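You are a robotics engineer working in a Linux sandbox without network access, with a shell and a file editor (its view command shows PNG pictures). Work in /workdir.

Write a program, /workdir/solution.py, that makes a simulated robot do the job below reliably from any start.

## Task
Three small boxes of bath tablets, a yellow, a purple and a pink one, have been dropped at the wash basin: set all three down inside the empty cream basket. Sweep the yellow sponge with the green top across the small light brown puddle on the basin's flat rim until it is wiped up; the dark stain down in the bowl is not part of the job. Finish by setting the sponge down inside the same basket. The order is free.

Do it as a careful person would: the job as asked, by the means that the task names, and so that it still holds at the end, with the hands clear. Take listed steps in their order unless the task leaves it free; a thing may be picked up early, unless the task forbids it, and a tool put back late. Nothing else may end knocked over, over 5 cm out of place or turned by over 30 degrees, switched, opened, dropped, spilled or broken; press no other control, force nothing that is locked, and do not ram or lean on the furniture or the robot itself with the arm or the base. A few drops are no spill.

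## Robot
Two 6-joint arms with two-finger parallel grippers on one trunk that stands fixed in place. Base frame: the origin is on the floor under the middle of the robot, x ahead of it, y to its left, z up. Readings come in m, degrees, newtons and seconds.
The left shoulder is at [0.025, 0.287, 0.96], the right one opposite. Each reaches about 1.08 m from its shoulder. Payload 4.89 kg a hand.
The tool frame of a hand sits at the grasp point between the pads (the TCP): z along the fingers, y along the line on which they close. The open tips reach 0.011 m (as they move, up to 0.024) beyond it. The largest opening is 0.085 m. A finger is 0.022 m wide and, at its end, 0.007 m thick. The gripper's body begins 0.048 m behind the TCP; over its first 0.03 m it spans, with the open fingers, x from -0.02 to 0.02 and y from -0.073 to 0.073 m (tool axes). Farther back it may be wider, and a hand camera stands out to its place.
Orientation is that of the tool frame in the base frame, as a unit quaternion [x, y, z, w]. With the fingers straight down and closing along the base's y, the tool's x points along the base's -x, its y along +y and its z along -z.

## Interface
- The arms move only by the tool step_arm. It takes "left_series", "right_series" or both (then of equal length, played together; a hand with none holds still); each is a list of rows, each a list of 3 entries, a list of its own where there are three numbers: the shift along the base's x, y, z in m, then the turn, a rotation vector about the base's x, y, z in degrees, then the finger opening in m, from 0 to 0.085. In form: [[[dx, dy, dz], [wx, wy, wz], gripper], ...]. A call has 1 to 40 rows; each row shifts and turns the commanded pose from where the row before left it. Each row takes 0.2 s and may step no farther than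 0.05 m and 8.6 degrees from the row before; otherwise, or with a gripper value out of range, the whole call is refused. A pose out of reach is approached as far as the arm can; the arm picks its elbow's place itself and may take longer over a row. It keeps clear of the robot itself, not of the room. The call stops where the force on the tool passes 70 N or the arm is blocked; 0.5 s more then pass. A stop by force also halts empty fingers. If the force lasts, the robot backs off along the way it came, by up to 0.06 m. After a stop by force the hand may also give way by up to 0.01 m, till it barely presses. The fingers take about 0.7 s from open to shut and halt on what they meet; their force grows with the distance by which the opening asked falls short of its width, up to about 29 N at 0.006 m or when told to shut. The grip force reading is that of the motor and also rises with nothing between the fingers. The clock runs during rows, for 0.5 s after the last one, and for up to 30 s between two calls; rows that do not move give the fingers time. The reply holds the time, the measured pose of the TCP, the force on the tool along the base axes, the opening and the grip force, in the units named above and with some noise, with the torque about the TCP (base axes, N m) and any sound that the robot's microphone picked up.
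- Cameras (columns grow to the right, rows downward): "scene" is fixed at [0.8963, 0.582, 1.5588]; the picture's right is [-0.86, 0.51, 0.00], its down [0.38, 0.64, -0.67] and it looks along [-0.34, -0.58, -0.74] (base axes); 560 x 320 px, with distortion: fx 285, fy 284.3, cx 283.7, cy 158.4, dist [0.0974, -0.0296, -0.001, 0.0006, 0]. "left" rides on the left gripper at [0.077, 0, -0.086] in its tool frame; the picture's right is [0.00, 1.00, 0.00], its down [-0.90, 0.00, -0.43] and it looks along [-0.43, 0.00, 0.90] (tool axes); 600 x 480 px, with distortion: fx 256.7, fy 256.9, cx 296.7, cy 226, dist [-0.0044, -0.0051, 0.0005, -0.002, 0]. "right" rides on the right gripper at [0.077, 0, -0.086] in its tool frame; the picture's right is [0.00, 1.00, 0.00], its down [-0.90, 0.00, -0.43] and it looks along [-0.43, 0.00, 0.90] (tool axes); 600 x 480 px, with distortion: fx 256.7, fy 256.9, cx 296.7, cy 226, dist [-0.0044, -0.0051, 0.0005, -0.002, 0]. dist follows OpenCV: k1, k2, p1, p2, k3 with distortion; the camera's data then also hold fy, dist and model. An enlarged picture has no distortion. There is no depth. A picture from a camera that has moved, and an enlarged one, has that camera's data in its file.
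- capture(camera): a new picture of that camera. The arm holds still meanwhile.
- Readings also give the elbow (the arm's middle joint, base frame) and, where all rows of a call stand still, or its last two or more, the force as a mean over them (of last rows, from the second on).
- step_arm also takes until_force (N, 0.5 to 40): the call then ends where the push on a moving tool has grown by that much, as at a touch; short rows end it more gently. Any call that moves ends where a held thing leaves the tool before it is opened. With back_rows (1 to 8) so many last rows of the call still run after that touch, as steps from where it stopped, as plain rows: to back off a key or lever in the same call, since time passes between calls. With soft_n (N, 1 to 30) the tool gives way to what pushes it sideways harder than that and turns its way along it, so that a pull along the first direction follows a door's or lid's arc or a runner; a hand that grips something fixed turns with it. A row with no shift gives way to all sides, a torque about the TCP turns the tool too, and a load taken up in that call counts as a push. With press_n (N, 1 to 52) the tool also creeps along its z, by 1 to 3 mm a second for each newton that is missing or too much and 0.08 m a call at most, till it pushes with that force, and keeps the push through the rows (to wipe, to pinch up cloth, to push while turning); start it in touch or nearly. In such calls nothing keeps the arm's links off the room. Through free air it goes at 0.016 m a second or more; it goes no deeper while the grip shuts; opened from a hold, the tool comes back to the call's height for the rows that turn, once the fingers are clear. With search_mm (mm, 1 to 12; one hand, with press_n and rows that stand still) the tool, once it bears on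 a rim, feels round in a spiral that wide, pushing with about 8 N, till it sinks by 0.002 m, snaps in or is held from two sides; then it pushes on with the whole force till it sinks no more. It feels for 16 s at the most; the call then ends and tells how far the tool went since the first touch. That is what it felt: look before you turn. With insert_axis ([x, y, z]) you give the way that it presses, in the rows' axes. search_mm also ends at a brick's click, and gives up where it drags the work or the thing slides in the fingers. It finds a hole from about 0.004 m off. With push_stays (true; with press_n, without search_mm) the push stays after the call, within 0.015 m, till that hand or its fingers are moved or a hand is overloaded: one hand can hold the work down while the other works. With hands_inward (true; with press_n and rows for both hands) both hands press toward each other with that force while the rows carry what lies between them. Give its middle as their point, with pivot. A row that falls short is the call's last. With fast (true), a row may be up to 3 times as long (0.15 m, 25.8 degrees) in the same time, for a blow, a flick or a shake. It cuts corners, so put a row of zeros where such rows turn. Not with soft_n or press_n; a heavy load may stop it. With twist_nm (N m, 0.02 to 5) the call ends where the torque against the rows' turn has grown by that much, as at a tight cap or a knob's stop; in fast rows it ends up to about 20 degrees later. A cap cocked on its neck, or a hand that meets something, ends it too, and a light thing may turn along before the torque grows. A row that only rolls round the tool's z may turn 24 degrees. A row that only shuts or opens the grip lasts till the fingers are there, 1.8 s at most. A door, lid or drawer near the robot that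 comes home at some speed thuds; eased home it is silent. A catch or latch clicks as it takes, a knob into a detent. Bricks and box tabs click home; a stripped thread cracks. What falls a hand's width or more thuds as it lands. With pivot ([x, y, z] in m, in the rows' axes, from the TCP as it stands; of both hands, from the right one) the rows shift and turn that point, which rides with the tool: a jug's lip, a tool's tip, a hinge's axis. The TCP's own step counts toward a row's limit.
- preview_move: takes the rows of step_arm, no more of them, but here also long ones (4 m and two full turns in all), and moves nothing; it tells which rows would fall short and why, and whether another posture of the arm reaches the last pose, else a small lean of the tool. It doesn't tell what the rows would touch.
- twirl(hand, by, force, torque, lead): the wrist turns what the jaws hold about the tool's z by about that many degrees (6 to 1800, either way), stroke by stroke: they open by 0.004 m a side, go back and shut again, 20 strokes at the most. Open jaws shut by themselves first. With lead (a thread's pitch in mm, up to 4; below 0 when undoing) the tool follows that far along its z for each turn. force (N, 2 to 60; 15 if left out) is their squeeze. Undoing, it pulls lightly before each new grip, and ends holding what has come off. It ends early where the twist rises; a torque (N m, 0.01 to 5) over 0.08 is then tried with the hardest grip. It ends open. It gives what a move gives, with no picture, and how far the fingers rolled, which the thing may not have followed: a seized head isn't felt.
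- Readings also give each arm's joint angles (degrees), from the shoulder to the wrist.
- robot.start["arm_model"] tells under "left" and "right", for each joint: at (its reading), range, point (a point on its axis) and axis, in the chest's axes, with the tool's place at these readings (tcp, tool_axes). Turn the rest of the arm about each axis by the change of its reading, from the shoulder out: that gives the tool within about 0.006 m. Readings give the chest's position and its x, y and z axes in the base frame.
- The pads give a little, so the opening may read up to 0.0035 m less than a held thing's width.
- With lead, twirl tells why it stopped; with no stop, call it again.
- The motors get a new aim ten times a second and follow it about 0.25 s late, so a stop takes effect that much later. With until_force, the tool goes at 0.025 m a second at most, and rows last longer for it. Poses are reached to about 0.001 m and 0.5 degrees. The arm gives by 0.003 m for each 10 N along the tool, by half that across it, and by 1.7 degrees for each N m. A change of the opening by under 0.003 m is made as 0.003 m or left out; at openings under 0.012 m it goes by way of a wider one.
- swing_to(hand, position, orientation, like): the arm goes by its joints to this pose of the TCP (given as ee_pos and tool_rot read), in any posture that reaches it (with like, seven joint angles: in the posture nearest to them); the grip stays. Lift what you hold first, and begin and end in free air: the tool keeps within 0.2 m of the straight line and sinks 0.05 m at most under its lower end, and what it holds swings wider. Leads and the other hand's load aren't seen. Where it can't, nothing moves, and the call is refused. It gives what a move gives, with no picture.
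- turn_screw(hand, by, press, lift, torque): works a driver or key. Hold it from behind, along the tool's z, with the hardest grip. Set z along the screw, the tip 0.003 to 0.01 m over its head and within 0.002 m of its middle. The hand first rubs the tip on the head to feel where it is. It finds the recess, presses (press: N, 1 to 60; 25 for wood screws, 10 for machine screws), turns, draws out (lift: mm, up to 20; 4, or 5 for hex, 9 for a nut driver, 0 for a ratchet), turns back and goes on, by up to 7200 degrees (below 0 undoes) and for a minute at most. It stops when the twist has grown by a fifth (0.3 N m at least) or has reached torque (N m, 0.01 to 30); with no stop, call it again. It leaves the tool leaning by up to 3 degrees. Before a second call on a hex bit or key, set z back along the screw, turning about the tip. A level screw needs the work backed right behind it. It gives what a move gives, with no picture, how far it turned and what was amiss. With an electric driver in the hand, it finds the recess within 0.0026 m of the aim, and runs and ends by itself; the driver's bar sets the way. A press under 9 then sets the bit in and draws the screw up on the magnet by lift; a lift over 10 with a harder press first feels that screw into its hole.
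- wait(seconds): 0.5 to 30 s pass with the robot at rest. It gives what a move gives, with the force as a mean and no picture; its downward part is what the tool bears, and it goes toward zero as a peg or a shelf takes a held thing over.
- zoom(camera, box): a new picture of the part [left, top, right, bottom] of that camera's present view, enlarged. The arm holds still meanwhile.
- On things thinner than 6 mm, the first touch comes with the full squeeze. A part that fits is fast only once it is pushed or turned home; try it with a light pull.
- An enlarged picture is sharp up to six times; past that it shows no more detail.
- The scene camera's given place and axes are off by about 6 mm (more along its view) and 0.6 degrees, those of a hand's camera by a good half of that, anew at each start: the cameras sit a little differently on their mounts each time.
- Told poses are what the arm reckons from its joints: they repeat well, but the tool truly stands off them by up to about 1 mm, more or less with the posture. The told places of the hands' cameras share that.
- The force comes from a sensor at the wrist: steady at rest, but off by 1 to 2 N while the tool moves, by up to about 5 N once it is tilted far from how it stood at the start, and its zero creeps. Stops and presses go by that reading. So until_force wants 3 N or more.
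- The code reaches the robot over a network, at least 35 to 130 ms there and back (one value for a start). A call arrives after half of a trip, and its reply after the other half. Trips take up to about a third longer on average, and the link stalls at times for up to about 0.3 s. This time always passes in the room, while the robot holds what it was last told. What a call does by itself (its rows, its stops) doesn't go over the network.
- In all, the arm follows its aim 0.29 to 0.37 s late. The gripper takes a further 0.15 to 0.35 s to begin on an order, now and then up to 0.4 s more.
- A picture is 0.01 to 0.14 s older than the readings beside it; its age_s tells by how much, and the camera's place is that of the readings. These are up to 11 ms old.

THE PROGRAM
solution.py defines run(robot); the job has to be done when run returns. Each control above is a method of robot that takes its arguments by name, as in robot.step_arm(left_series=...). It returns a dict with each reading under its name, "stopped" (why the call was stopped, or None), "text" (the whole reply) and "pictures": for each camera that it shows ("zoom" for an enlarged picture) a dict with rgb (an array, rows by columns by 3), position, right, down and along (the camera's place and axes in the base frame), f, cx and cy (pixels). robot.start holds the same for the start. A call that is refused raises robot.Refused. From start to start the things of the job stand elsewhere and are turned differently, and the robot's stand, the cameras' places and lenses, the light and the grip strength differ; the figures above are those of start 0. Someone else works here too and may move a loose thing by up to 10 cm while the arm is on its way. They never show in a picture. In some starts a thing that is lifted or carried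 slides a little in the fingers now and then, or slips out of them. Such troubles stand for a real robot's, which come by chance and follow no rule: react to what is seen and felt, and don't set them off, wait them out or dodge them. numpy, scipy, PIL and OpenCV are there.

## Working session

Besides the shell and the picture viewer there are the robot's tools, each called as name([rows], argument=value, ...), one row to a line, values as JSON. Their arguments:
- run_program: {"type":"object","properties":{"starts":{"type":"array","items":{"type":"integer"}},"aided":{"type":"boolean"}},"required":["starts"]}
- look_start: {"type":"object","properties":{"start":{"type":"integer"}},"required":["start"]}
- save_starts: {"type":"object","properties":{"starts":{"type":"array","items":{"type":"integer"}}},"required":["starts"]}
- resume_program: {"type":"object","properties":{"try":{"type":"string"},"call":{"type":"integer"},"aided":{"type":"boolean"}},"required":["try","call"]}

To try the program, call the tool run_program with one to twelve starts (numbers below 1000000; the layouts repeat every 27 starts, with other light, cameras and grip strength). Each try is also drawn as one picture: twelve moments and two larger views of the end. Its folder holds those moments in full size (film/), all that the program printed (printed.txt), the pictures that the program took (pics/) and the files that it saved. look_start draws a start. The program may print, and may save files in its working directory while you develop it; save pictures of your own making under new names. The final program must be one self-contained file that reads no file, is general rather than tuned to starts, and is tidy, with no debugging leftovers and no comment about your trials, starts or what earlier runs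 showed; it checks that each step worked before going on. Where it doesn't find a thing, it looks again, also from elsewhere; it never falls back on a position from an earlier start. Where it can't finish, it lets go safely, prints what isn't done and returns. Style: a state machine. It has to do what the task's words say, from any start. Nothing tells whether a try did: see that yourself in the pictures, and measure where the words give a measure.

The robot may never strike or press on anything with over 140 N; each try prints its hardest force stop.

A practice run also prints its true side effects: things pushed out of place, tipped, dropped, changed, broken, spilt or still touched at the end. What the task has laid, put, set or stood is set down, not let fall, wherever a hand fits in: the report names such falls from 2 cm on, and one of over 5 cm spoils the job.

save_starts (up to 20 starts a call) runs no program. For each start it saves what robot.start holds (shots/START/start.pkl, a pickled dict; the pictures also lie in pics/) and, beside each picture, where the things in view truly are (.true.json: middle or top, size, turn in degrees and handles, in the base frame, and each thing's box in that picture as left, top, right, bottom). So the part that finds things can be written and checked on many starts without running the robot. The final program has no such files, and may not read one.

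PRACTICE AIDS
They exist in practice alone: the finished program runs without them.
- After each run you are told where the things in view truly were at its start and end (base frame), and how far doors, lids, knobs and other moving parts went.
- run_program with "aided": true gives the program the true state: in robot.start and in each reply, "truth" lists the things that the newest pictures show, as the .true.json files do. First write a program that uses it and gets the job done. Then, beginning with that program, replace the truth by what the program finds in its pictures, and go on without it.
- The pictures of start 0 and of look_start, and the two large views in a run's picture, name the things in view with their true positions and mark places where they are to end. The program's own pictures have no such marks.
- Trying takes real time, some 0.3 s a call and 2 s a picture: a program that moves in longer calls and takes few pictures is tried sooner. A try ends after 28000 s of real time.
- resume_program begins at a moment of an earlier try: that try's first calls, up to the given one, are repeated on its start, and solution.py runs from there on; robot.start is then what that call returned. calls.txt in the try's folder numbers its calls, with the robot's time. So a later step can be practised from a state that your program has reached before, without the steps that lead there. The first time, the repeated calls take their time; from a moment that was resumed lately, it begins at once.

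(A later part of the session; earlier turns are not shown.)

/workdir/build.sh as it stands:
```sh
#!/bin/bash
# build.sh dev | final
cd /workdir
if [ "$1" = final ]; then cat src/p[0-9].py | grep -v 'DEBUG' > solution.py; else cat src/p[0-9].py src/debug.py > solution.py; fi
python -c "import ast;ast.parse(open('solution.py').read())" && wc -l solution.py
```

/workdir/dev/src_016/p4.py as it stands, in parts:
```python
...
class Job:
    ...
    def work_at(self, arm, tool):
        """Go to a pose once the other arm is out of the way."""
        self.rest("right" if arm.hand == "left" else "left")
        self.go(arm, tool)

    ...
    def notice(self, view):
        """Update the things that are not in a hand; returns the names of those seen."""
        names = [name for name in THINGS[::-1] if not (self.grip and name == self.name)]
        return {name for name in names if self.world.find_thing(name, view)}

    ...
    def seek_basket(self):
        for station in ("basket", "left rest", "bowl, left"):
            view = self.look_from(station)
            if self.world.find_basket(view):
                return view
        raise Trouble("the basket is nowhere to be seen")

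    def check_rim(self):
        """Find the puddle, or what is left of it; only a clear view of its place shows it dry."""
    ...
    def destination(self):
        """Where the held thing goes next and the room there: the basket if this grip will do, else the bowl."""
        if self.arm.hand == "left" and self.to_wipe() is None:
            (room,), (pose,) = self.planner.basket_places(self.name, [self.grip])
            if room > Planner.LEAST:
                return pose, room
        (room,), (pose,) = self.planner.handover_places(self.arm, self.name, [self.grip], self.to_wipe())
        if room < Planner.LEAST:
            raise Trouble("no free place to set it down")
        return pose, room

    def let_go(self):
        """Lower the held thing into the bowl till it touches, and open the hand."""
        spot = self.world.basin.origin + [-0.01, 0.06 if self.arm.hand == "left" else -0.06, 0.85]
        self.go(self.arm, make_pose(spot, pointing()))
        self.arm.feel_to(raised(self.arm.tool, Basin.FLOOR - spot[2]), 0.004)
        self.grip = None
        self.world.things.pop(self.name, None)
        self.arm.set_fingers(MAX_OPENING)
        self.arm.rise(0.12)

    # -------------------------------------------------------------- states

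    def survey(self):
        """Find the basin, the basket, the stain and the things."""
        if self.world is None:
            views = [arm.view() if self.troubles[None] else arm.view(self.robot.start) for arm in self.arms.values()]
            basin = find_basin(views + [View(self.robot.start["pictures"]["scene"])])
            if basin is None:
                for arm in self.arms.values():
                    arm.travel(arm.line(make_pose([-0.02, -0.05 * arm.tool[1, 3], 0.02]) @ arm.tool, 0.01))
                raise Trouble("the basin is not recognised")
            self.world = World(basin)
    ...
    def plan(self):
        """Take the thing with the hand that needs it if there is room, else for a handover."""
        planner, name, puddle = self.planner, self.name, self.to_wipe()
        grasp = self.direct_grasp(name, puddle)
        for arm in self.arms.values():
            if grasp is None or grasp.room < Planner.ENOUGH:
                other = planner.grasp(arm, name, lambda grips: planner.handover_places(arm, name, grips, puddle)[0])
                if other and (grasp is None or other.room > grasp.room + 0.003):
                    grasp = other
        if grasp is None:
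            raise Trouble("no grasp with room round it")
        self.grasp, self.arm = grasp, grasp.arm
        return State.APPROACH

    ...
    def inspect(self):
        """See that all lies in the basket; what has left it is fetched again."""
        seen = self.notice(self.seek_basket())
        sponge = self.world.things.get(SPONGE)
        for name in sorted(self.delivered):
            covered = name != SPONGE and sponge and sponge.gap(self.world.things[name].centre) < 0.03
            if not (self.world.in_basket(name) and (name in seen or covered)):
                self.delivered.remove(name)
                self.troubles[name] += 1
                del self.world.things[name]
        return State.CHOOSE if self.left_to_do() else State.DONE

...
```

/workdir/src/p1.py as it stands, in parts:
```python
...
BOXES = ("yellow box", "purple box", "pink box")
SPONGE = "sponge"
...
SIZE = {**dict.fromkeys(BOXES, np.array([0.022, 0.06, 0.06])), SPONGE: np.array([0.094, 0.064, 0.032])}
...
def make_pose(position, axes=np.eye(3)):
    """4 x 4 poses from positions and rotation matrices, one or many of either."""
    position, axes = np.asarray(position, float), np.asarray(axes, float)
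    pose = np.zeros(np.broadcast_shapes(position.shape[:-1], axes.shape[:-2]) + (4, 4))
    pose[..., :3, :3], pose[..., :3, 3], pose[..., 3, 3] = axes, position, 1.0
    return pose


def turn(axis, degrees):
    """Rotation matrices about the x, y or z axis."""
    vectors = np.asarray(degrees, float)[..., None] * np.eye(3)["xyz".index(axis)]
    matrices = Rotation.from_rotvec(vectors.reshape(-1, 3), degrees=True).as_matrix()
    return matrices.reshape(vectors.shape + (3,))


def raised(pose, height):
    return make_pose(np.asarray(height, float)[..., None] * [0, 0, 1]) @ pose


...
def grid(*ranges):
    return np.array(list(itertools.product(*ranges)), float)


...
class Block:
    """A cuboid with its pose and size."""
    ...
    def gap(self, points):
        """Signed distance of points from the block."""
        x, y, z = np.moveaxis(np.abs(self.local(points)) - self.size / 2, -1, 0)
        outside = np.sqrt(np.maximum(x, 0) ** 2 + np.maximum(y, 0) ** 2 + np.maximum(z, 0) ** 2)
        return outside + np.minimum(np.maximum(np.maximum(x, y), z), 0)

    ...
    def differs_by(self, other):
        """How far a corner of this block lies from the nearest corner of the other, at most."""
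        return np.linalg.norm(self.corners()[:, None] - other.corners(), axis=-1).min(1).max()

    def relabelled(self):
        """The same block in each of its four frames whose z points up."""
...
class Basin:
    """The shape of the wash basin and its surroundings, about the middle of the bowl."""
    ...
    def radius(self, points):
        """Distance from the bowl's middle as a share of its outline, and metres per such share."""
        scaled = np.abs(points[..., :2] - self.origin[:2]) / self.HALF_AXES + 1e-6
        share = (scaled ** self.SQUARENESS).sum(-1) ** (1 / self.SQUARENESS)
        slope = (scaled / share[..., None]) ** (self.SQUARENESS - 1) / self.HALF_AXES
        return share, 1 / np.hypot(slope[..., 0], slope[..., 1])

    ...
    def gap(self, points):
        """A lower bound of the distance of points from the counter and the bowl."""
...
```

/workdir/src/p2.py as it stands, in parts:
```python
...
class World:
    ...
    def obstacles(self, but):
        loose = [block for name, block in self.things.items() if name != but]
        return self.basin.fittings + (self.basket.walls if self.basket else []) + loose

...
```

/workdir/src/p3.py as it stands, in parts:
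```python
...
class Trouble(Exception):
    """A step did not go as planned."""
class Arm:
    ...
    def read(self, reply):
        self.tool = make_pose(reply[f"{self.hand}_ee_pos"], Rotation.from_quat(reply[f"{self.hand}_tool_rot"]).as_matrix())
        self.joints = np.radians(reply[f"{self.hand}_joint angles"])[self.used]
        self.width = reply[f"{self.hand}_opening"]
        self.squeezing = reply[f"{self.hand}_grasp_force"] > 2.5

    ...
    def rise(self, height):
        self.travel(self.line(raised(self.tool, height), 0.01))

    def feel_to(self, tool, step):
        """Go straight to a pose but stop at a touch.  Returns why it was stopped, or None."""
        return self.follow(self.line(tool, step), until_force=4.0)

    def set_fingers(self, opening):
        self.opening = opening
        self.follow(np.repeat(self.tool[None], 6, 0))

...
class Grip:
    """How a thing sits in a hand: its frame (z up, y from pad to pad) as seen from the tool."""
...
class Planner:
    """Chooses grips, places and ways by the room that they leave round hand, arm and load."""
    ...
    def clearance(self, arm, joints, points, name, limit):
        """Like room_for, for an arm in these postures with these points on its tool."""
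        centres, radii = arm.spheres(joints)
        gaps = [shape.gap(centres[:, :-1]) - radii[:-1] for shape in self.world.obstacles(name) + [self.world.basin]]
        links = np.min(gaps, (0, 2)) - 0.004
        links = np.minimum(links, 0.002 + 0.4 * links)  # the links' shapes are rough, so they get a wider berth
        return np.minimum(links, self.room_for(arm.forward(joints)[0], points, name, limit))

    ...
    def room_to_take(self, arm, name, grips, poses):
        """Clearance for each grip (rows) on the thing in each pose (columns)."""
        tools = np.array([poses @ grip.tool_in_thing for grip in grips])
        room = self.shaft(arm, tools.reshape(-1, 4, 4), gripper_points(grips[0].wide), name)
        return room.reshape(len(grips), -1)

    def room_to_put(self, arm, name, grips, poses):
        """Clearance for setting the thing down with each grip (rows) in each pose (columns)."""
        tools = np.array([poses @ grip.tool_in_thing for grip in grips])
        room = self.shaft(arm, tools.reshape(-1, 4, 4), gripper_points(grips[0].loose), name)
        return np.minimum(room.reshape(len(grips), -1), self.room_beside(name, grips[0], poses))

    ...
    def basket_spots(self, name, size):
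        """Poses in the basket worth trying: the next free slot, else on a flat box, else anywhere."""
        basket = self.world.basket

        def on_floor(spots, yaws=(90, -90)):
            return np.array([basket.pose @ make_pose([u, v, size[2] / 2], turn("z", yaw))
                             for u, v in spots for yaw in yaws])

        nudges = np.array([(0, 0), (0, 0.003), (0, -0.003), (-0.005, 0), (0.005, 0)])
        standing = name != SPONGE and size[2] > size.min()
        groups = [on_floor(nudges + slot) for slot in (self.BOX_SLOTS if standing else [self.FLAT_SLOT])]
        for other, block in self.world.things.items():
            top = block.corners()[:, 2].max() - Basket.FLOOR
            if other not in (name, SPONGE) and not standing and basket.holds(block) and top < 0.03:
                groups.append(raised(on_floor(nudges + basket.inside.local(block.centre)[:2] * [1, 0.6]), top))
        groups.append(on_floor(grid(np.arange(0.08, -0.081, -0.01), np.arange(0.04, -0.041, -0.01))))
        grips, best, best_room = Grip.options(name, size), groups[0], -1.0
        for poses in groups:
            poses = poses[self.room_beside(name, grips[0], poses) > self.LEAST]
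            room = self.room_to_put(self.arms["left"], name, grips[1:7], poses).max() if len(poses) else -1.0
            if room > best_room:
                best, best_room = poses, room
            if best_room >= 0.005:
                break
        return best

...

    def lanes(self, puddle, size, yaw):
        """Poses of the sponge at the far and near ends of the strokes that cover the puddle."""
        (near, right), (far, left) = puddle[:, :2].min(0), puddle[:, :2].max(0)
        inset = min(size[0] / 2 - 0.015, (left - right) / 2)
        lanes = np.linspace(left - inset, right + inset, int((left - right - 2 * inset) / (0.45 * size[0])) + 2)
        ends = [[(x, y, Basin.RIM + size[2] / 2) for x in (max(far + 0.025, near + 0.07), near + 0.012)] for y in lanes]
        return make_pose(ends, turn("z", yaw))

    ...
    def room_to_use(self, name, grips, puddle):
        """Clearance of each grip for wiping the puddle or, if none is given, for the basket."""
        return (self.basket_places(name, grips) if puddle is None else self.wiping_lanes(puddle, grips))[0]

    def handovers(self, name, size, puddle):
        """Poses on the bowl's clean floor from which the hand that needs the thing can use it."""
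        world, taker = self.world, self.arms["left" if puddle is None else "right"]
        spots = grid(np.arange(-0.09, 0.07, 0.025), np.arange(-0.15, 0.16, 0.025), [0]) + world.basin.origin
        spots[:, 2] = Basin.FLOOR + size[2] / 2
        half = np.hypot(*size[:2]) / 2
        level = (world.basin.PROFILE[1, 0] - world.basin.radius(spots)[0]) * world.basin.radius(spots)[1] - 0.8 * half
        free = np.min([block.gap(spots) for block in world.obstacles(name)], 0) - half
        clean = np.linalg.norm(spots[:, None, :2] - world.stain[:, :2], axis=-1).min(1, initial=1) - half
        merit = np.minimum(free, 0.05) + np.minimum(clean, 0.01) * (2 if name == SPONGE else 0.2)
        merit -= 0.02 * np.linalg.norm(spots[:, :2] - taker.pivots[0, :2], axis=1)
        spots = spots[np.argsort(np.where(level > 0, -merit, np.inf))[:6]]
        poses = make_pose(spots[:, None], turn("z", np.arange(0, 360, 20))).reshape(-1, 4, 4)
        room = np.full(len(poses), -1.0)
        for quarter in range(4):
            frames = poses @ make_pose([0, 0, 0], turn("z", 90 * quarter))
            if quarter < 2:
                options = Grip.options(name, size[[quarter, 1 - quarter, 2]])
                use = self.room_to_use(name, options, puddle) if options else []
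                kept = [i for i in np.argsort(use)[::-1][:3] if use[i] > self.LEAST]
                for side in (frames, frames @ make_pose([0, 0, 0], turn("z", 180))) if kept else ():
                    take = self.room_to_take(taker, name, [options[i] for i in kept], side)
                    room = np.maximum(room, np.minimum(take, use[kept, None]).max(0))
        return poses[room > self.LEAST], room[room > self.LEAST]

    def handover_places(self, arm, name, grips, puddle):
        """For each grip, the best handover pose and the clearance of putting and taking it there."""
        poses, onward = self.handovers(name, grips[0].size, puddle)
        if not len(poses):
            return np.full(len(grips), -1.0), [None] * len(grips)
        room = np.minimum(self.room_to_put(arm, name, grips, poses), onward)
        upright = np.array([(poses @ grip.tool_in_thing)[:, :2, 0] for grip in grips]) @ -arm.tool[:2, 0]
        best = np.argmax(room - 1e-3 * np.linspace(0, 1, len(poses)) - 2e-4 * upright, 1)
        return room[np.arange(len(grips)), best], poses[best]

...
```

```bash
cd /workdir && python - <<'E'
p=open('src/p3.py').read()
p=p.replace('''        """Poses in the basket worth trying: the next free slot, else on a flat box, else anywhere."""''','''        """Poses in the basket worth trying: the next free slot, else on a flat box, else wherever there is room."""''')
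p=p.replace('''        groups.append(on_floor(grid(np.arange(0.08, -0.081, -0.01), np.arange(0.04, -0.041, -0.01))))
''','''        nearest = 0.04 if standing else -0.08  # standing boxes leave the near half to the sponge
        groups.append(on_floor(grid(np.arange(0.08, nearest - 0.001, -0.01), np.linspace(0.045, -0.045, 13))))
''')
old=p[p.index("    def handovers(self"):p.index("    def handover_places")]
new='''    def bowl_spots(self, arm, name, size):
        """Poses at the most open places of the bowl's floor, off the stain and near an arm."""
        world = self.world
        spots = grid(np.arange(-0.09, 0.07, 0.025), np.arange(-0.15, 0.16, 0.025), [0]) + world.basin.origin
        spots[:, 2] = Basin.FLOOR + size[2] / 2
        half = np.hypot(*size[:2]) / 2
        share, scale = world.basin.radius(spots)
        level = (Basin.PROFILE[1, 0] - share) * scale > 0.8 * half
        free = np.min([block.gap(spots) for block in world.obstacles(name)], 0) - half
        clean = np.linalg.norm(spots[:, None, :2] - world.stain[:, :2], axis=-1).min(1, initial=1) - half
        merit = np.minimum(free, 0.05) + np.minimum(clean, 0.01) * (2 if name == SPONGE else 0.2)
        merit -= 0.02 * np.linalg.norm(spots[:, :2] - arm.pivots[0, :2], axis=1)
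        spots = spots[np.argsort(np.where(level, -merit, np.inf))[:6]]
        return make_pose(spots[:, None], turn("z", np.arange(0, 360, 20))).reshape(-1, 4, 4)

    def handovers(self, name, size, puddle):
        """Poses in the bowl from which the hand that needs the thing can use it, and its clearance."""
        taker = self.arms["left" if puddle is None else "right"]
        poses = self.bowl_spots(taker, name, size)
        room = np.full(len(poses), -1.0)
        for quarter in (0, 1):
            options = Grip.options(name, size[[quarter, 1 - quarter, 2]])
            use = self.room_to_use(name, options, puddle) if options else []
            kept = [i for i in np.argsort(use)[::-1][:3] if use[i] > self.LEAST]
            for yaw in (90 * quarter, 90 * quarter + 180) if kept else ():
                frames = poses @ make_pose([0, 0, 0], turn("z", yaw))
                take = self.room_to_take(taker, name, [options[i] for i in kept], frames)
                room = np.maximum(room, np.minimum(take, use[kept, None]).max(0))
        return poses[room > self.LEAST], room[room > self.LEAST]

'''
p=p.replace(old,new)
p=p.replace('''    def lanes(self, puddle''','''    def misfit(self, name):
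        """How far a box in the basket is from standing in a slot or from lying where the sponge can cover it."""
        basket, size = self.world.basket, SIZE[name]
        places = [(slot, size) for slot in self.BOX_SLOTS] + [(self.FLAT_SLOT, size[::-1])]
        blocks = [Block(basket.pose @ make_pose([*slot, size[2] / 2], turn("z", 90)), size) for slot, size in places]
        return min(self.world.things[name].differs_by(block) for block in blocks)

    def lanes(self, puddle''')
open('src/p3.py','w').write(p)

p=open('src/p4.py').read()
old=p[p.index("    def let_go(self):"):p.index("    # -------------------------------------------------------------- states")]
new='''    def let_go(self):
        """Lower the held thing on the most open place of the bowl till it touches, and open the hand."""
        poses = self.planner.bowl_spots(self.arm, self.name, self.grip.size)
        room = self.planner.room_to_put(self.arm, self.name, [self.grip], poses)[0]
        tool = poses[np.argmax(room)] @ self.grip.tool_in_thing
        self.work_at(self.arm, raised(tool, Planner.HOVER))
        self.arm.feel_to(raised(tool, -0.02), 0.003)
        self.arm.set_fingers(self.grip.loose)
        self.grip = None
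        self.arm.rise(Planner.HOVER)

    def make_room(self):
        """If the basket has no place for the thing in work, have the worst placed box set down anew."""
        size = min((frame.size for frame in self.world.things[self.name].relabelled()), key=lambda size: size[0])
        size = size[[1, 0, 2]] if self.name == SPONGE else size
        grips = Grip.options(self.name, size)
        boxes = [name for name in self.delivered & set(BOXES) if self.planner.misfit(name) > 0.006]
        if boxes and grips and self.planner.room_to_use(self.name, grips, None).max() < Planner.LEAST:
            self.delivered.remove(max(boxes, key=self.planner.misfit))

'''
p=p.replace(old,new)
p=p.replace('''        if grasp is None:
            raise Trouble("no grasp''','''        if grasp is None:
            self.make_room()
            raise Trouble("no grasp''')
p=p.replace('''        if room < Planner.LEAST:
            raise Trouble("no free place to set it down")''','''        if room < Planner.LEAST:
            self.let_go()
            raise Trouble("no free place to set it down")''')
p=p.replace('''        seen = self.notice(self.seek_basket())
        sponge =''','''        if self.swept:
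            self.check_rim()
        seen = self.notice(self.seek_basket())
        sponge =''')
open('src/p4.py','w').write(p)
E
./build.sh dev && python dev/a3.py 1 5 9
```

```text
1511 solution.py
1 | yell none 0.1s R 10 w0.06 lean 0 2.2s | purp L 6 lean 22 0.2s R 10 w0.06 lean 0 2.2s | pink L 6 lean 22 0.1s R 10 w0.06 lean 0 1.9s | sp 11 lean 45 0.1s [9.788] [0.76  0.132] 0.5s
5 | yell L 7 lean 22 0.1s R 10 w0.022 lean 0 1.9s | purp L 7 lean 22 0.1s R 10 w0.022 lean 16 1.9s | pink L 10 lean 30 0.1s[0.054 0.037] | sp 11 lean 45 0.1s [9.5] [0.76  0.132] 0.4s
9 | yell none 0.1s R 10 w0.06 lean 0 2.0s | purp L 10 lean 30 0.1s[0.054 0.037] | pink none 0.0s R 11 w0.022 lean 0 2.0s | sp 11 lean 45 0.1s [9.5] [0.76  0.132] 0.4s
```

run_program(starts=[105,110,111,113,115,116,118,119,120,121], aided=true)

```text
start 105: the program ran to its end; ended at 321 s after 128 calls; force stops 0; side effects: none; picture: runs/017_start105/film.png
truly, at the start (base frame, m): yuzu bath tablet box middle [0.815, 0.077, 0.673], turned 75.0 degrees; soap basket top [0.775, 0.305, 0.793], turned -84.0 degrees; lavender bath tablet box middle [0.744, -0.11, 0.673], turned -32.0 degrees; blossom bath tablet box middle [0.864, -0.133, 0.673], turned 9.0 degrees; sponge middle [0.75, -0.42, 0.806]; hand towel middle [0.623, -0.52, 1.028], its own corners [[0.677, -0.491, 0.791], [0.555, -0.516, 0.771], [0.555, -0.525, 0.836], [0.686, -0.533, 0.842]], 5% lying open
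truly, at the end (base frame, m): yuzu bath tablet box middle [0.828, 0.318, 0.824]; soap basket top [0.775, 0.305, 0.793], turned -84.0 degrees; lavender bath tablet box middle [0.825, 0.352, 0.824]; blossom bath tablet box middle [0.833, 0.285, 0.824]; sponge middle [0.724, 0.301, 0.81], turned 96.0 degrees; hand towel middle [0.623, -0.52, 1.028], its own corners [[0.677, -0.491, 0.791], [0.555, -0.516, 0.771], [0.555, -0.525, 0.836], [0.686, -0.533, 0.842]], 5% lying open; soap basket middle [0.771, 0.305, 0.833], turned -84.0 degrees; washer power button middle [0.424, 0.542, 0.98], slid to -0.0 (shut 0.0, open 0.003); toothbrush middle [0.851, -0.425, 0.885], turned 10.0 degrees; rinsing cup middle [0.795, -0.505, 0.833], turned -90.0 degrees; tissue box middle [0.601, 0.632, 1.038], turned -76.0 degrees; flat tray middle [0.601, 0.637, 1.043], turned -76.0 degrees; white toothbrush stand middle [0.85, -0.422, 0.812], turned -80.0 degrees; toothbrush middle [0.911, -0.355, 0.875], turned -90.0 degrees
truly, parts that move: baby oil flip cap turns from 0 (shut) to 150 (open) degrees: -0 at the start, -0 to -0 on the way, -0 at the end; drain knob slides from 0 (shut) to 24 (open) mm: -0 at the start, -0 to -0 on the way, -0 at the end; pop-up plug slides from 0 (shut) to 12 (open) mm: 12 at the start, 12 to 12 on the way, 12 at the end; basin tap turns from 0 (shut) to 28 (open) degrees: -0 at the start, -0 to -0 on the way, -0 at the end; left vanity door turns from 0 (shut) to 100 (open) degrees: 0 at the start, 0 to 0 on the way, 0 at the end; right vanity door turns from 0 (shut) to 86 (open) degrees: 0 at the start, 0 to 0 on the way, 0 at the end; small vanity drawer slides from 0 (shut) to 336 (open) mm: 0 at the start, 0 to 0 on the way, 0 at the end; washer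 power button slides from 0 (shut) to 3 (open) mm: -0 at the start, -0 to -0 on the way, -0 at the end
Done: the rim is dry and all lies in the basket.

start 110: the program ran to its end; ended at 317 s after 124 calls; force stops 0; side effects: none; picture: runs/017_start110/film.png
truly, at the start (base frame, m): yuzu bath tablet box middle [0.821, 0.043, 0.673], turned -149.0 degrees; soap basket top [0.775, 0.355, 0.793], turned -84.0 degrees; lavender bath tablet box middle [0.691, -0.035, 0.673], turned -164.0 degrees; blossom bath tablet box middle [0.85, -0.118, 0.673], turned 179.0 degrees; sponge middle [0.75, -0.37, 0.806]; hand towel middle [0.623, -0.471, 1.028], its own corners [[0.677, -0.441, 0.791], [0.555, -0.466, 0.771], [0.555, -0.475, 0.836], [0.686, -0.483, 0.842]], 5% lying open; soap basket middle [0.771, 0.354, 0.833], turned -84.0 degrees; mirror heater switch middle [1.003, 0.228, 1.179], turned to -10.0 degrees (shut -10.0, open 10.0); mirror light switch middle [1.003, 0.228, 1.214], turned to -10.0 degrees (shut -10.0, open 10.0); toothbrush middle [0.851, -0.376, 0.885], turned 10.0 degrees; washer power button middle [0.424, 0.592, 0.98], slid to -0.0 (shut 0.0, open 0.003); rinsing cup middle [0.795, -0.455, 0.833], turned -90.0 degrees; soap bar middle [0.968, 0.25, 0.802], turned -70.0 degrees; lip balm stick middle [0.99, 0.3, 0.824], turned -90.0 degrees
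truly, at the end (base frame, m): yuzu bath tablet box middle [0.829, 0.368, 0.824]; soap basket top [0.775, 0.355, 0.793], turned -84.0 degrees; lavender bath tablet box middle [0.825, 0.401, 0.824]; blossom bath tablet box middle [0.834, 0.332, 0.824]; sponge middle [0.723, 0.351, 0.81], turned 97.0 degrees; hand towel middle [0.623, -0.471, 1.028], its own corners [[0.677, -0.441, 0.791], [0.555, -0.466, 0.771], [0.555, -0.475, 0.836], [0.686, -0.483, 0.842]], 5% lying open; soap basket middle [0.771, 0.354, 0.833], turned -84.0 degrees; washer power button middle [0.424, 0.592, 0.98], slid to -0.0 (shut 0.0, open 0.003); toothbrush middle [0.851, -0.376, 0.885], turned 10.0 degrees; rinsing cup middle [0.795, -0.455, 0.833], turned -90.0 degrees; tissue box middle [0.601, 0.682, 1.038], turned -76.0 degrees; mirror heater switch middle [1.003, 0.228, 1.179], turned to -10.0 degrees (shut -10.0, open 10.0); washer start button middle [0.424, 0.652, 0.98], slid to -0.0 (shut 0.0, open 0.003); mirror light switch middle [1.003, 0.228, 1.214], turned to -10.0 degrees (shut -10.0, open 10.0); flat tray middle [0.602, 0.687, 1.043], turned -76.0 degrees; white toothbrush stand middle [0.85, -0.372, 0.812], turned -80.0 degrees
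truly, parts that move: mirror heater switch turns from -10 (shut) to 10 (open) degrees: -10 at the start, -10 to -10 on the way, -10 at the end; mirror light switch turns from -10 (shut) to 10 (open) degrees: -10 at the start, -10 to -10 on the way, -10 at the end; washer power button slides from 0 (shut) to 3 (open) mm: -0 at the start, -0 to -0 on the way, -0 at the end; drain knob slides from 0 (shut) to 24 (open) mm: -0 at the start, -0 to -0 on the way, -0 at the end; pop-up plug slides from 0 (shut) to 12 (open) mm: 12 at the start, 12 to 12 on the way, 12 at the end; left vanity door turns from 0 (shut) to 100 (open) degrees: 0 at the start, 0 to 0 on the way, 0 at the end; right vanity door turns from 0 (shut) to 86 (open) degrees: 0 at the start, 0 to 0 on the way, 0 at the end; basin tap turns from 0 (shut) to 28 (open) degrees: -0 at the start, -0 to -0 on the way, -0 at the end
Done: the rim is dry and all lies in the basket.

start 111: the program ran to its end; ended at 323 s after 124 calls; force stops 0; side effects: none; picture: runs/017_start111/film.png
truly, at the start (base frame, m): yuzu bath tablet box middle [0.78, 0.024, 0.673], turned 19.0 degrees; soap basket top [0.775, 0.305, 0.793], turned -84.0 degrees; lavender bath tablet box middle [0.729, -0.119, 0.673], turned 116.0 degrees; blossom bath tablet box middle [0.807, -0.176, 0.673], turned -35.0 degrees; sponge middle [0.75, -0.42, 0.806]; hand towel middle [0.623, -0.521, 1.028], its own corners [[0.677, -0.491, 0.791], [0.555, -0.516, 0.771], [0.555, -0.525, 0.836], [0.686, -0.533, 0.842]], 5% lying open; soap basket middle [0.771, 0.304, 0.833], turned -84.0 degrees; washer power button middle [0.424, 0.542, 0.98], slid to -0.0 (shut 0.0, open 0.003); toothbrush middle [0.851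, -0.426, 0.885], turned 10.0 degrees
truly, at the end (base frame, m): yuzu bath tablet box middle [0.83, 0.318, 0.824]; soap basket top [0.775, 0.305, 0.793], turned -84.0 degrees; lavender bath tablet box middle [0.825, 0.349, 0.824]; blossom bath tablet box middle [0.835, 0.281, 0.824]; sponge middle [0.726, 0.299, 0.81], turned 98.0 degrees; hand towel middle [0.623, -0.521, 1.028], its own corners [[0.677, -0.491, 0.791], [0.555, -0.516, 0.771], [0.555, -0.525, 0.836], [0.686, -0.533, 0.842]], 5% lying open; soap basket middle [0.771, 0.304, 0.833], turned -84.0 degrees; washer power button middle [0.424, 0.542, 0.98], slid to -0.0 (shut 0.0, open 0.003); toothbrush middle [0.851, -0.426, 0.885], turned 10.0 degrees; rinsing cup middle [0.795, -0.505, 0.833], turned -90.0 degrees; tissue box middle [0.601, 0.632, 1.038], turned -76.0 degrees; mirror heater switch middle [1.003, 0.178, 1.179], turned to -10.0 degrees (shut -10.0, open 10.0); mirror light switch middle [1.003, 0.178, 1.214], turned to -10.0 degrees (shut -10.0, open 10.0); flat tray middle [0.602, 0.637, 1.043], turned -76.0 degrees; white toothbrush stand middle [0.85, -0.422, 0.812], turned -80.0 degrees; toothbrush middle [0.911, -0.355, 0.875], turned -90.0 degrees
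truly, parts that move: washer power button slides from 0 (shut) to 3 (open) mm: -0 at the start, -0 to -0 on the way, -0 at the end; mirror heater switch turns from -10 (shut) to 10 (open) degrees: -10 at the start, -10 to -10 on the way, -10 at the end; mirror light switch turns from -10 (shut) to 10 (open) degrees: -10 at the start, -10 to -10 on the way, -10 at the end; drain knob slides from 0 (shut) to 24 (open) mm: -0 at the start, -0 to -0 on the way, -0 at the end; pop-up plug slides from 0 (shut) to 12 (open) mm: 12 at the start, 12 to 12 on the way, 12 at the end; basin tap turns from 0 (shut) to 28 (open) degrees: -0 at the start, -0 to -0 on the way, -0 at the end; right vanity door turns from 0 (shut) to 86 (open) degrees: 0 at the start, 0 to 0 on the way, 0 at the end
Done: the rim is dry and all lies in the basket.

start 113: the program ran to its end; ended at 296 s after 117 calls; force stops 0; side effects: none; picture: runs/017_start113/film.png
truly, at the start (base frame, m): yuzu bath tablet box middle [0.792, -0.104, 0.673], turned 158.0 degrees; soap basket top [0.775, 0.255, 0.793], turned -84.0 degrees; lavender bath tablet box middle [0.679, -0.133, 0.673], turned 176.0 degrees; blossom bath tablet box middle [0.799, -0.17, 0.673], turned 161.0 degrees; sponge middle [0.75, -0.47, 0.806]; hand towel middle [0.623, -0.57, 1.028], its own corners [[0.677, -0.541, 0.791], [0.555, -0.566, 0.771], [0.555, -0.575, 0.836], [0.686, -0.583, 0.842]], 5% lying open; soap basket middle [0.771, 0.255, 0.833], turned -84.0 degrees; washer power button middle [0.424, 0.492, 0.98], slid to -0.0 (shut 0.0, open 0.003); toothbrush middle [0.851, -0.475, 0.885], turned 10.0 degrees; tissue box middle [0.601, 0.582, 1.038], turned -76.0 degrees; mirror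 heater switch middle [1.003, 0.128, 1.179], turned to -10.0 degrees (shut -10.0, open 10.0); washer start button middle [0.424, 0.552, 0.98], slid to -0.0 (shut 0.0, open 0.003); flat tray middle [0.601, 0.587, 1.043], turned -76.0 degrees; mirror light switch middle [1.003, 0.128, 1.214], turned to -10.0 degrees (shut -10.0, open 10.0)
truly, at the end (base frame, m): yuzu bath tablet box middle [0.829, 0.267, 0.824]; soap basket top [0.775, 0.255, 0.793], turned -84.0 degrees; lavender bath tablet box middle [0.832, 0.232, 0.824]; blossom bath tablet box middle [0.824, 0.297, 0.824]; sponge middle [0.723, 0.247, 0.81], turned 96.0 degrees; hand towel middle [0.623, -0.57, 1.028], its own corners [[0.677, -0.541, 0.791], [0.555, -0.566, 0.771], [0.555, -0.575, 0.836], [0.686, -0.583, 0.842]], 5% lying open; soap basket middle [0.771, 0.255, 0.833], turned -84.0 degrees; washer power button middle [0.424, 0.492, 0.98], slid to -0.0 (shut 0.0, open 0.003); toothbrush middle [0.851, -0.475, 0.885], turned 10.0 degrees; rinsing cup middle [0.795, -0.555, 0.833], turned -90.0 degrees; tissue box middle [0.601, 0.582, 1.038], turned -76.0 degrees; mirror heater switch middle [1.003, 0.128, 1.179], turned to -10.0 degrees (shut -10.0, open 10.0); mirror light switch middle [1.003, 0.128, 1.214], turned to -10.0 degrees (shut -10.0, open 10.0); washer start button middle [0.424, 0.552, 0.98], slid to -0.0 (shut 0.0, open 0.003); white toothbrush stand middle [0.85, -0.472, 0.812], turned -80.0 degrees; toothbrush middle [0.911, -0.405, 0.875], turned -90.0 degrees
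truly, parts that move: washer power button slides from 0 (shut) to 3 (open) mm: -0 at the start, -0 to -0 on the way, -0 at the end; mirror heater switch turns from -10 (shut) to 10 (open) degrees: -10 at the start, -10 to -10 on the way, -10 at the end; washer start button slides from 0 (shut) to 3 (open) mm: -0 at the start, -0 to -0 on the way, -0 at the end; mirror light switch turns from -10 (shut) to 10 (open) degrees: -10 at the start, -10 to -10 on the way, -10 at the end; drain knob slides from 0 (shut) to 24 (open) mm: -0 at the start, -0 to -0 on the way, -0 at the end; pop-up plug slides from 0 (shut) to 12 (open) mm: 12 at the start, 12 to 12 on the way, 12 at the end; basin tap turns from 0 (shut) to 28 (open) degrees: -0 at the start, -0 to -0 on the way, -0 at the end; right vanity door turns from 0 (shut) to 86 (open) degrees: 0 at the start, 0 to 0 on the way, 0 at the end
Done: the rim is dry and all lies in the basket.

start 115: the program ran to its end; ended at 353 s after 136 calls; force stops 0; side effects: none; picture: runs/017_start115/film.png
truly, at the start (base frame, m): yuzu bath tablet box middle [0.807, -0.026, 0.673], turned 159.0 degrees; soap basket top [0.775, 0.305, 0.793], turned -84.0 degrees; lavender bath tablet box middle [0.72, -0.061, 0.673], turned -101.0 degrees; blossom bath tablet box middle [0.864, -0.19, 0.673], turned 107.0 degrees; sponge middle [0.75, -0.42, 0.806]; hand towel middle [0.623, -0.52, 1.028], its own corners [[0.677, -0.491, 0.791], [0.555, -0.516, 0.771], [0.555, -0.525, 0.836], [0.686, -0.533, 0.842]], 5% lying open; soap basket middle [0.771, 0.305, 0.833], turned -84.0 degrees
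truly, at the end (base frame, m): yuzu bath tablet box middle [0.825, 0.352, 0.824]; soap basket top [0.775, 0.305, 0.793], turned -84.0 degrees; lavender bath tablet box middle [0.828, 0.317, 0.824]; blossom bath tablet box middle [0.723, 0.299, 0.805]; sponge middle [0.724, 0.299, 0.832], turned 96.0 degrees; hand towel middle [0.623, -0.52, 1.028], its own corners [[0.677, -0.491, 0.791], [0.555, -0.516, 0.771], [0.555, -0.525, 0.836], [0.686, -0.533, 0.842]], 5% lying open; soap basket middle [0.771, 0.305, 0.833], turned -84.0 degrees; washer power button middle [0.424, 0.542, 0.98], slid to -0.0 (shut 0.0, open 0.003); toothbrush middle [0.851, -0.425, 0.885], turned 10.0 degrees; rinsing cup middle [0.795, -0.505, 0.833], turned -90.0 degrees; tissue box middle [0.601, 0.632, 1.038], turned -76.0 degrees; washer start button middle [0.424, 0.602, 0.98], slid to -0.0 (shut 0.0, open 0.003); flat tray middle [0.601, 0.637, 1.043], turned -76.0 degrees; white toothbrush stand middle [0.85, -0.422, 0.812], turned -80.0 degrees; toothbrush middle [0.911, -0.355, 0.875], turned -90.0 degrees
truly, parts that move: washer power button slides from 0 (shut) to 3 (open) mm: -0 at the start, -0 to -0 on the way, -0 at the end; drain knob slides from 0 (shut) to 24 (open) mm: -0 at the start, -0 to -0 on the way, -0 at the end; pop-up plug slides from 0 (shut) to 12 (open) mm: 12 at the start, 12 to 12 on the way, 12 at the end; basin tap turns from 0 (shut) to 28 (open) degrees: -0 at the start, -0 to -0 on the way, -0 at the end; left vanity door turns from 0 (shut) to 100 (open) degrees: 0 at the start, 0 to 0 on the way, 0 at the end; left mirror door turns from 0 (shut) to 100 (open) degrees: 12.6 at the start, 12.6 to 12.6 on the way, 12.6 at the end; washer start button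 slides from 0 (shut) to 3 (open) mm: -0 at the start, -0 to -0 on the way, -0 at the end
Done: the rim is dry and all lies in the basket.

start 116: the program ran to its end; ended at 305 s after 112 calls; force stops 0; side effects: none; picture: runs/017_start116/film.png
truly, at the start (base frame, m): yuzu bath tablet box middle [0.793, -0.114, 0.673], turned -47.0 degrees; soap basket top [0.775, 0.255, 0.793], turned -84.0 degrees; lavender bath tablet box middle [0.685, -0.129, 0.673], turned -91.0 degrees; blossom bath tablet box middle [0.781, -0.234, 0.673], turned -135.0 degrees; sponge middle [0.75, -0.47, 0.806]; hand towel middle [0.623, -0.57, 1.028], its own corners [[0.677, -0.541, 0.791], [0.555, -0.566, 0.771], [0.555, -0.575, 0.836], [0.686, -0.583, 0.842]], 5% lying open
truly, at the end (base frame, m): yuzu bath tablet box middle [0.826, 0.3, 0.824]; soap basket top [0.775, 0.255, 0.793], turned -84.0 degrees; lavender bath tablet box middle [0.83, 0.266, 0.824]; blossom bath tablet box middle [0.831, 0.237, 0.824]; sponge middle [0.725, 0.248, 0.81], turned 97.0 degrees; hand towel middle [0.623, -0.57, 1.028], its own corners [[0.677, -0.541, 0.791], [0.555, -0.566, 0.771], [0.555, -0.575, 0.836], [0.686, -0.583, 0.842]], 5% lying open; soap basket middle [0.771, 0.255, 0.833], turned -84.0 degrees; toothbrush middle [0.851, -0.475, 0.885], turned 10.0 degrees; rinsing cup middle [0.795, -0.555, 0.833], turned -90.0 degrees; mirror heater switch middle [1.003, 0.128, 1.179], turned to -10.0 degrees (shut -10.0, open 10.0); mirror light switch middle [1.003, 0.128, 1.214], turned to -10.0 degrees (shut -10.0, open 10.0); flat tray middle [0.601, 0.587, 1.043], turned -76.0 degrees; white toothbrush stand middle [0.85, -0.472, 0.812],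 turned -80.0 degrees; toothbrush middle [0.911, -0.405, 0.875], turned -90.0 degrees
truly, parts that move: mirror heater switch turns from -10 (shut) to 10 (open) degrees: -10 at the start, -10 to -10 on the way, -10 at the end; mirror light switch turns from -10 (shut) to 10 (open) degrees: -10 at the start, -10 to -10 on the way, -10 at the end; drain knob slides from 0 (shut) to 24 (open) mm: -0 at the start, -0 to -0 on the way, -0 at the end; pop-up plug slides from 0 (shut) to 12 (open) mm: 12 at the start, 12 to 12 on the way, 12 at the end; left vanity door turns from 0 (shut) to 100 (open) degrees: 0 at the start, 0 to 0 on the way, 0 at the end; basin tap turns from 0 (shut) to 28 (open) degrees: -0 at the start, -0 to -0 on the way, -0 at the end; right vanity door turns from 0 (shut) to 86 (open) degrees: 0 at the start, 0 to 0 on the way, 0 at the end
Done: the rim is dry and all lies in the basket.

start 118: the program ran to its end; ended at 300 s after 114 calls; force stops 0; side effects: none; picture: runs/017_start118/film.png
truly, at the start (base frame, m): yuzu bath tablet box middle [0.799, -0.01, 0.673], turned -44.0 degrees; soap basket top [0.775, 0.355, 0.793], turned -84.0 degrees; lavender bath tablet box middle [0.67, -0.049, 0.673], turned -104.0 degrees; blossom bath tablet box middle [0.834, -0.131, 0.673], turned -120.0 degrees; sponge middle [0.75, -0.37, 0.806]; hand towel middle [0.623, -0.471, 1.028], its own corners [[0.677, -0.441, 0.791], [0.555, -0.466, 0.771], [0.555, -0.475, 0.836], [0.686, -0.483, 0.842]], 5% lying open; soap basket middle [0.771, 0.354, 0.833], turned -84.0 degrees; mirror heater switch middle [1.003, 0.228, 1.179], turned to -10.0 degrees (shut -10.0, open 10.0); mirror light switch middle [1.003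, 0.228, 1.214], turned to -10.0 degrees (shut -10.0, open 10.0); toothbrush middle [0.851, -0.376, 0.885], turned 10.0 degrees
truly, at the end (base frame, m): yuzu bath tablet box middle [0.825, 0.401, 0.824]; soap basket top [0.775, 0.355, 0.793], turned -84.0 degrees; lavender bath tablet box middle [0.828, 0.365, 0.824]; blossom bath tablet box middle [0.833, 0.326, 0.824]; sponge middle [0.723, 0.349, 0.81]; hand towel middle [0.623, -0.471, 1.028], its own corners [[0.677, -0.441, 0.791], [0.555, -0.466, 0.771], [0.555, -0.475, 0.836], [0.686, -0.483, 0.842]], 5% lying open; soap basket middle [0.771, 0.354, 0.833], turned -84.0 degrees; toothbrush middle [0.851, -0.376, 0.885], turned 10.0 degrees; rinsing cup middle [0.795, -0.455, 0.833], turned -90.0 degrees; mirror heater switch middle [1.003, 0.228, 1.179], turned to -10.0 degrees (shut -10.0, open 10.0); flat tray middle [0.602, 0.687, 1.043], turned -76.0 degrees; mirror light switch middle [1.003, 0.228, 1.214], turned to -10.0 degrees (shut -10.0, open 10.0); white toothbrush stand middle [0.85, -0.372, 0.812], turned -80.0 degrees; toothbrush middle [0.911, -0.305, 0.875], turned -90.0 degrees
truly, parts that move: mirror heater switch turns from -10 (shut) to 10 (open) degrees: -10 at the start, -10 to -10 on the way, -10 at the end; mirror light switch turns from -10 (shut) to 10 (open) degrees: -10 at the start, -10 to -10 on the way, -10 at the end; drain knob slides from 0 (shut) to 24 (open) mm: -0 at the start, -0 to -0 on the way, -0 at the end; pop-up plug slides from 0 (shut) to 12 (open) mm: 12 at the start, 12 to 12 on the way, 12 at the end; left vanity door turns from 0 (shut) to 100 (open) degrees: 0 at the start, 0 to 0 on the way, 0 at the end; basin tap turns from 0 (shut) to 28 (open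) degrees: -0 at the start, -0 to -0 on the way, -0 at the end; right vanity door turns from 0 (shut) to 86 (open) degrees: 0 at the start, 0 to 0 on the way, 0 at the end
Done: the rim is dry and all lies in the basket.

start 119: the program ran to its end; ended at 299 s after 110 calls; force stops 0; side effects: none; picture: runs/017_start119/film.png
truly, at the start (base frame, m): yuzu bath tablet box middle [0.811, -0.06, 0.673], turned 61.0 degrees; soap basket top [0.775, 0.305, 0.793], turned -84.0 degrees; lavender bath tablet box middle [0.675, -0.116, 0.673], turned -57.0 degrees; blossom bath tablet box middle [0.82, -0.171, 0.673], turned 9.0 degrees; sponge middle [0.75, -0.42, 0.806]; hand towel middle [0.623, -0.521, 1.028], its own corners [[0.677, -0.491, 0.791], [0.555, -0.516, 0.771], [0.555, -0.525, 0.836], [0.686, -0.533, 0.842]], 5% lying open; toothbrush middle [0.851, -0.426, 0.885], turned 10.0 degrees; rinsing cup middle [0.795, -0.505, 0.833], turned -90.0 degrees; toothbrush middle [0.911, -0.355, 0.875], turned -90.0 degrees; toothbrush middle [0.913, -0.385, 0.875], turned -30.0 degrees; toothpaste tube middle [0.875, -0.468, 0.867], turned -100.0 degrees; white toothbrush stand middle [0.85, -0.422, 0.812], turned -80.0 degrees; clear toothbrush stand middle [0.915, -0.368, 0.82], turned -90.0 degrees; toothbrush middle [0.942, -0.497, 0.885], turned -50.0 degrees
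truly, at the end (base frame, m): yuzu bath tablet box middle [0.831, 0.316, 0.824]; soap basket top [0.775, 0.305, 0.793], turned -84.0 degrees; lavender bath tablet box middle [0.827, 0.352, 0.824]; blossom bath tablet box middle [0.834, 0.282, 0.824]; sponge middle [0.725, 0.298, 0.81], turned 95.0 degrees; hand towel middle [0.623, -0.521, 1.028], its own corners [[0.677, -0.491, 0.791], [0.555, -0.516, 0.771], [0.555, -0.525, 0.836], [0.686, -0.533, 0.842]], 5% lying open; soap basket middle [0.771, 0.304, 0.833], turned -84.0 degrees; toothbrush middle [0.851, -0.426, 0.885], turned 10.0 degrees; rinsing cup middle [0.795, -0.505, 0.833], turned -90.0 degrees; mirror heater switch middle [1.003, 0.178, 1.179], turned to -10.0 degrees (shut -10.0, open 10.0); tissue box middle [0.601, 0.632, 1.038], turned -76.0 degrees; mirror light switch middle [1.003, 0.178, 1.214], turned to -10.0 degrees (shut -10.0, open 10.0); white toothbrush stand middle [0.85, -0.422, 0.812], turned -80.0 degrees; toothbrush middle [0.911, -0.355, 0.875], turned -90.0 degrees; toothbrush middle [0.913, -0.385, 0.875], turned -30.0 degrees
truly, parts that move: mirror heater switch turns from -10 (shut) to 10 (open) degrees: -10 at the start, -10 to -10 on the way, -10 at the end; mirror light switch turns from -10 (shut) to 10 (open) degrees: -10 at the start, -10 to -10 on the way, -10 at the end; drain knob slides from 0 (shut) to 24 (open) mm: -0 at the start, -0 to -0 on the way, -0 at the end; pop-up plug slides from 0 (shut) to 12 (open) mm: 12 at the start, 12 to 12 on the way, 12 at the end; left vanity door turns from 0 (shut) to 100 (open) degrees: 0 at the start, 0 to 0 on the way, 0 at the end; right vanity door turns from 0 (shut) to 86 (open) degrees: 0 at the start, 0 to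 0 on the way, 0 at the end; left mirror door turns from 0 (shut) to 100 (open) degrees: 12.6 at the start, 12.6 to 12.6 on the way, 12.6 at the end; basin tap turns from 0 (shut) to 28 (open) degrees: -0 at the start, -0 to -0 on the way, -0 at the end
Done: the rim is dry and all lies in the basket.

start 120: the program ran to its end; ended at 351 s after 126 calls; force stops 0; side effects: none; picture: runs/017_start120/film.png
truly, at the start (base frame, m): yuzu bath tablet box middle [0.773, 0.055, 0.673], turned 98.0 degrees; soap basket top [0.775, 0.305, 0.793], turned -84.0 degrees; lavender bath tablet box middle [0.673, -0.072, 0.673], turned 92.0 degrees; blossom bath tablet box middle [0.82, -0.136, 0.673], turned -168.0 degrees; sponge middle [0.75, -0.42, 0.806]; hand towel middle [0.623, -0.521, 1.028], its own corners [[0.677, -0.491, 0.791], [0.555, -0.516, 0.771], [0.555, -0.525, 0.836], [0.686, -0.533, 0.842]], 5% lying open; washer power button middle [0.424, 0.542, 0.98], slid to -0.0 (shut 0.0, open 0.003); toothbrush middle [0.851, -0.426, 0.885], turned 10.0 degrees; soap basket middle [0.771, 0.304, 0.833], turned -84.0 degrees; rinsing cup middle [0.795, -0.505, 0.833], turned -90.0 degrees
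truly, at the end (base frame, m): yuzu bath tablet box middle [0.83, 0.311, 0.824]; soap basket top [0.775, 0.305, 0.793], turned -84.0 degrees; lavender bath tablet box middle [0.833, 0.277, 0.824]; blossom bath tablet box middle [0.825, 0.352, 0.824]; sponge middle [0.725, 0.299, 0.81], turned 95.0 degrees; hand towel middle [0.623, -0.521, 1.028], its own corners [[0.677, -0.491, 0.791], [0.555, -0.516, 0.771], [0.555, -0.525, 0.836], [0.686, -0.533, 0.842]], 5% lying open; soap basket middle [0.771, 0.304, 0.833], turned -84.0 degrees; washer power button middle [0.424, 0.542, 0.98], slid to -0.0 (shut 0.0, open 0.003); toothbrush middle [0.851, -0.426, 0.885], turned 10.0 degrees; rinsing cup middle [0.795, -0.505, 0.833], turned -90.0 degrees; tissue box middle [0.601, 0.632, 1.038], turned -76.0 degrees; mirror heater switch middle [1.003, 0.178, 1.179], turned to -10.0 degrees (shut -10.0, open 10.0); washer start button middle [0.424, 0.602, 0.98], slid to -0.0 (shut 0.0, open 0.003); mirror light switch middle [1.003, 0.178, 1.214], turned to -10.0 degrees (shut -10.0, open 10.0); flat tray middle [0.602, 0.637, 1.043], turned -76.0 degrees; white toothbrush stand middle [0.85, -0.422, 0.812], turned -80.0 degrees
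truly, parts that move: washer power button slides from 0 (shut) to 3 (open) mm: -0 at the start, -0 to -0 on the way, -0 at the end; mirror heater switch turns from -10 (shut) to 10 (open) degrees: -10 at the start, -10 to -10 on the way, -10 at the end; mirror light switch turns from -10 (shut) to 10 (open) degrees: -10 at the start, -10 to -10 on the way, -10 at the end; baby oil flip cap turns from 0 (shut) to 150 (open) degrees: -0 at the start, -0 to -0 on the way, -0 at the end; drain knob slides from 0 (shut) to 24 (open) mm: -0 at the start, -0 to -0 on the way, -0 at the end; pop-up plug slides from 0 (shut) to 12 (open) mm: 12 at the start, 12 to 12 on the way, 12 at the end; right vanity door turns from 0 (shut) to 86 (open) degrees: 0 at the start, 0 to 0 on the way, 0 at the end; basin tap turns from 0 (shut) to 28 (open) degrees: -0 at the start, -0 to -0 on the way, -0 at the end
Done: the rim is dry and all lies in the basket.

start 121: the program ran to its end; ended at 342 s after 143 calls; force stops 0; side effects: none; picture: runs/017_start121/film.png
truly, at the start (base frame, m): yuzu bath tablet box middle [0.798, 0.132, 0.673], turned 32.0 degrees; soap basket top [0.775, 0.355, 0.793], turned -84.0 degrees; lavender bath tablet box middle [0.705, -0.026, 0.673], turned 86.0 degrees; blossom bath tablet box middle [0.861, -0.07, 0.673], turned -148.0 degrees; sponge middle [0.75, -0.37, 0.806]; hand towel middle [0.623, -0.471, 1.028], its own corners [[0.677, -0.441, 0.791], [0.555, -0.466, 0.771], [0.555, -0.475, 0.836], [0.686, -0.483, 0.842]], 5% lying open; soap basket middle [0.771, 0.354, 0.833], turned -84.0 degrees; toothbrush middle [0.851, -0.376, 0.885], turned 10.0 degrees; soap bar middle [0.968, 0.25, 0.802], turned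 -70.0 degrees; lip balm stick middle [0.99, 0.3, 0.824], turned -90.0 degrees; baby oil bottle middle [1.049, 0.329, 1.19], turned -91.0 degrees; washer power button middle [0.424, 0.592, 0.98], slid to -0.0 (shut 0.0, open 0.003); rinsing cup middle [0.795, -0.455, 0.833], turned -90.0 degrees; washer lint filter middle [0.78, 0.657, 0.999], turned -90.0 degrees; skin milk bottle middle [1.054, 0.387, 1.188], turned -93.0 degrees; tissue box middle [0.601, 0.682, 1.038], turned -76.0 degrees
truly, at the end (base frame, m): yuzu bath tablet box middle [0.829, 0.367, 0.824]; soap basket top [0.775, 0.354, 0.793], turned -84.0 degrees; lavender bath tablet box middle [0.825, 0.4, 0.824]; blossom bath tablet box middle [0.833, 0.327, 0.824]; sponge middle [0.718, 0.361, 0.81], turned -84.0 degrees; hand towel middle [0.623, -0.471, 1.028], its own corners [[0.677, -0.441, 0.791], [0.555, -0.466, 0.771], [0.555, -0.475, 0.836], [0.686, -0.483, 0.842]], 5% lying open; soap basket middle [0.771, 0.353, 0.833], turned -84.0 degrees; washer power button middle [0.424, 0.592, 0.98], slid to -0.0 (shut 0.0, open 0.003); toothbrush middle [0.851, -0.376, 0.885], turned 10.0 degrees; rinsing cup middle [0.795, -0.455, 0.833], turned -90.0 degrees; tissue box middle [0.601, 0.682, 1.038], turned -76.0 degrees; white toothbrush stand middle [0.85, -0.372, 0.812], turned -80.0 degrees; washer start button middle [0.424, 0.652, 0.98], slid to -0.0 (shut 0.0, open 0.003); toothbrush middle [0.911, -0.305, 0.875], turned -90.0 degrees; flat tray middle [0.602, 0.687, 1.043], turned -76.0 degrees; toothbrush middle [0.913, -0.335, 0.875], turned -30.0 degrees
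truly, parts that move: washer power button slides from 0 (shut) to 3 (open) mm: -0 at the start, -0 to -0 on the way, -0 at the end; baby oil flip cap turns from 0 (shut) to 150 (open) degrees: -0 at the start, -0 to -0 on the way, -0 at the end; skin milk flip cap turns from 0 (shut) to 150 (open) degrees: -0 at the start, -0 to -0 on the way, -0 at the end; pop-up plug slides from 0 (shut) to 12 (open) mm: 12 at the start, 12 to 12 on the way, 12 at the end; basin tap turns from 0 (shut) to 28 (open) degrees: -0 at the start, -0 to -0 on the way, -0 at the end; left vanity door turns from 0 (shut) to 100 (open) degrees: 0 at the start, 0 to 0 on the way, 0 at the end; right vanity door turns from 0 (shut) to 86 (open) degrees: 0 at the start, 0 to 0 on the way, 0 at the end; washer start button slides from 0 (shut) to 3 (open) mm: -0 at the start, -0 to -0 on the way, -0 at the end
Done: the rim is dry and all lies in the basket.
```

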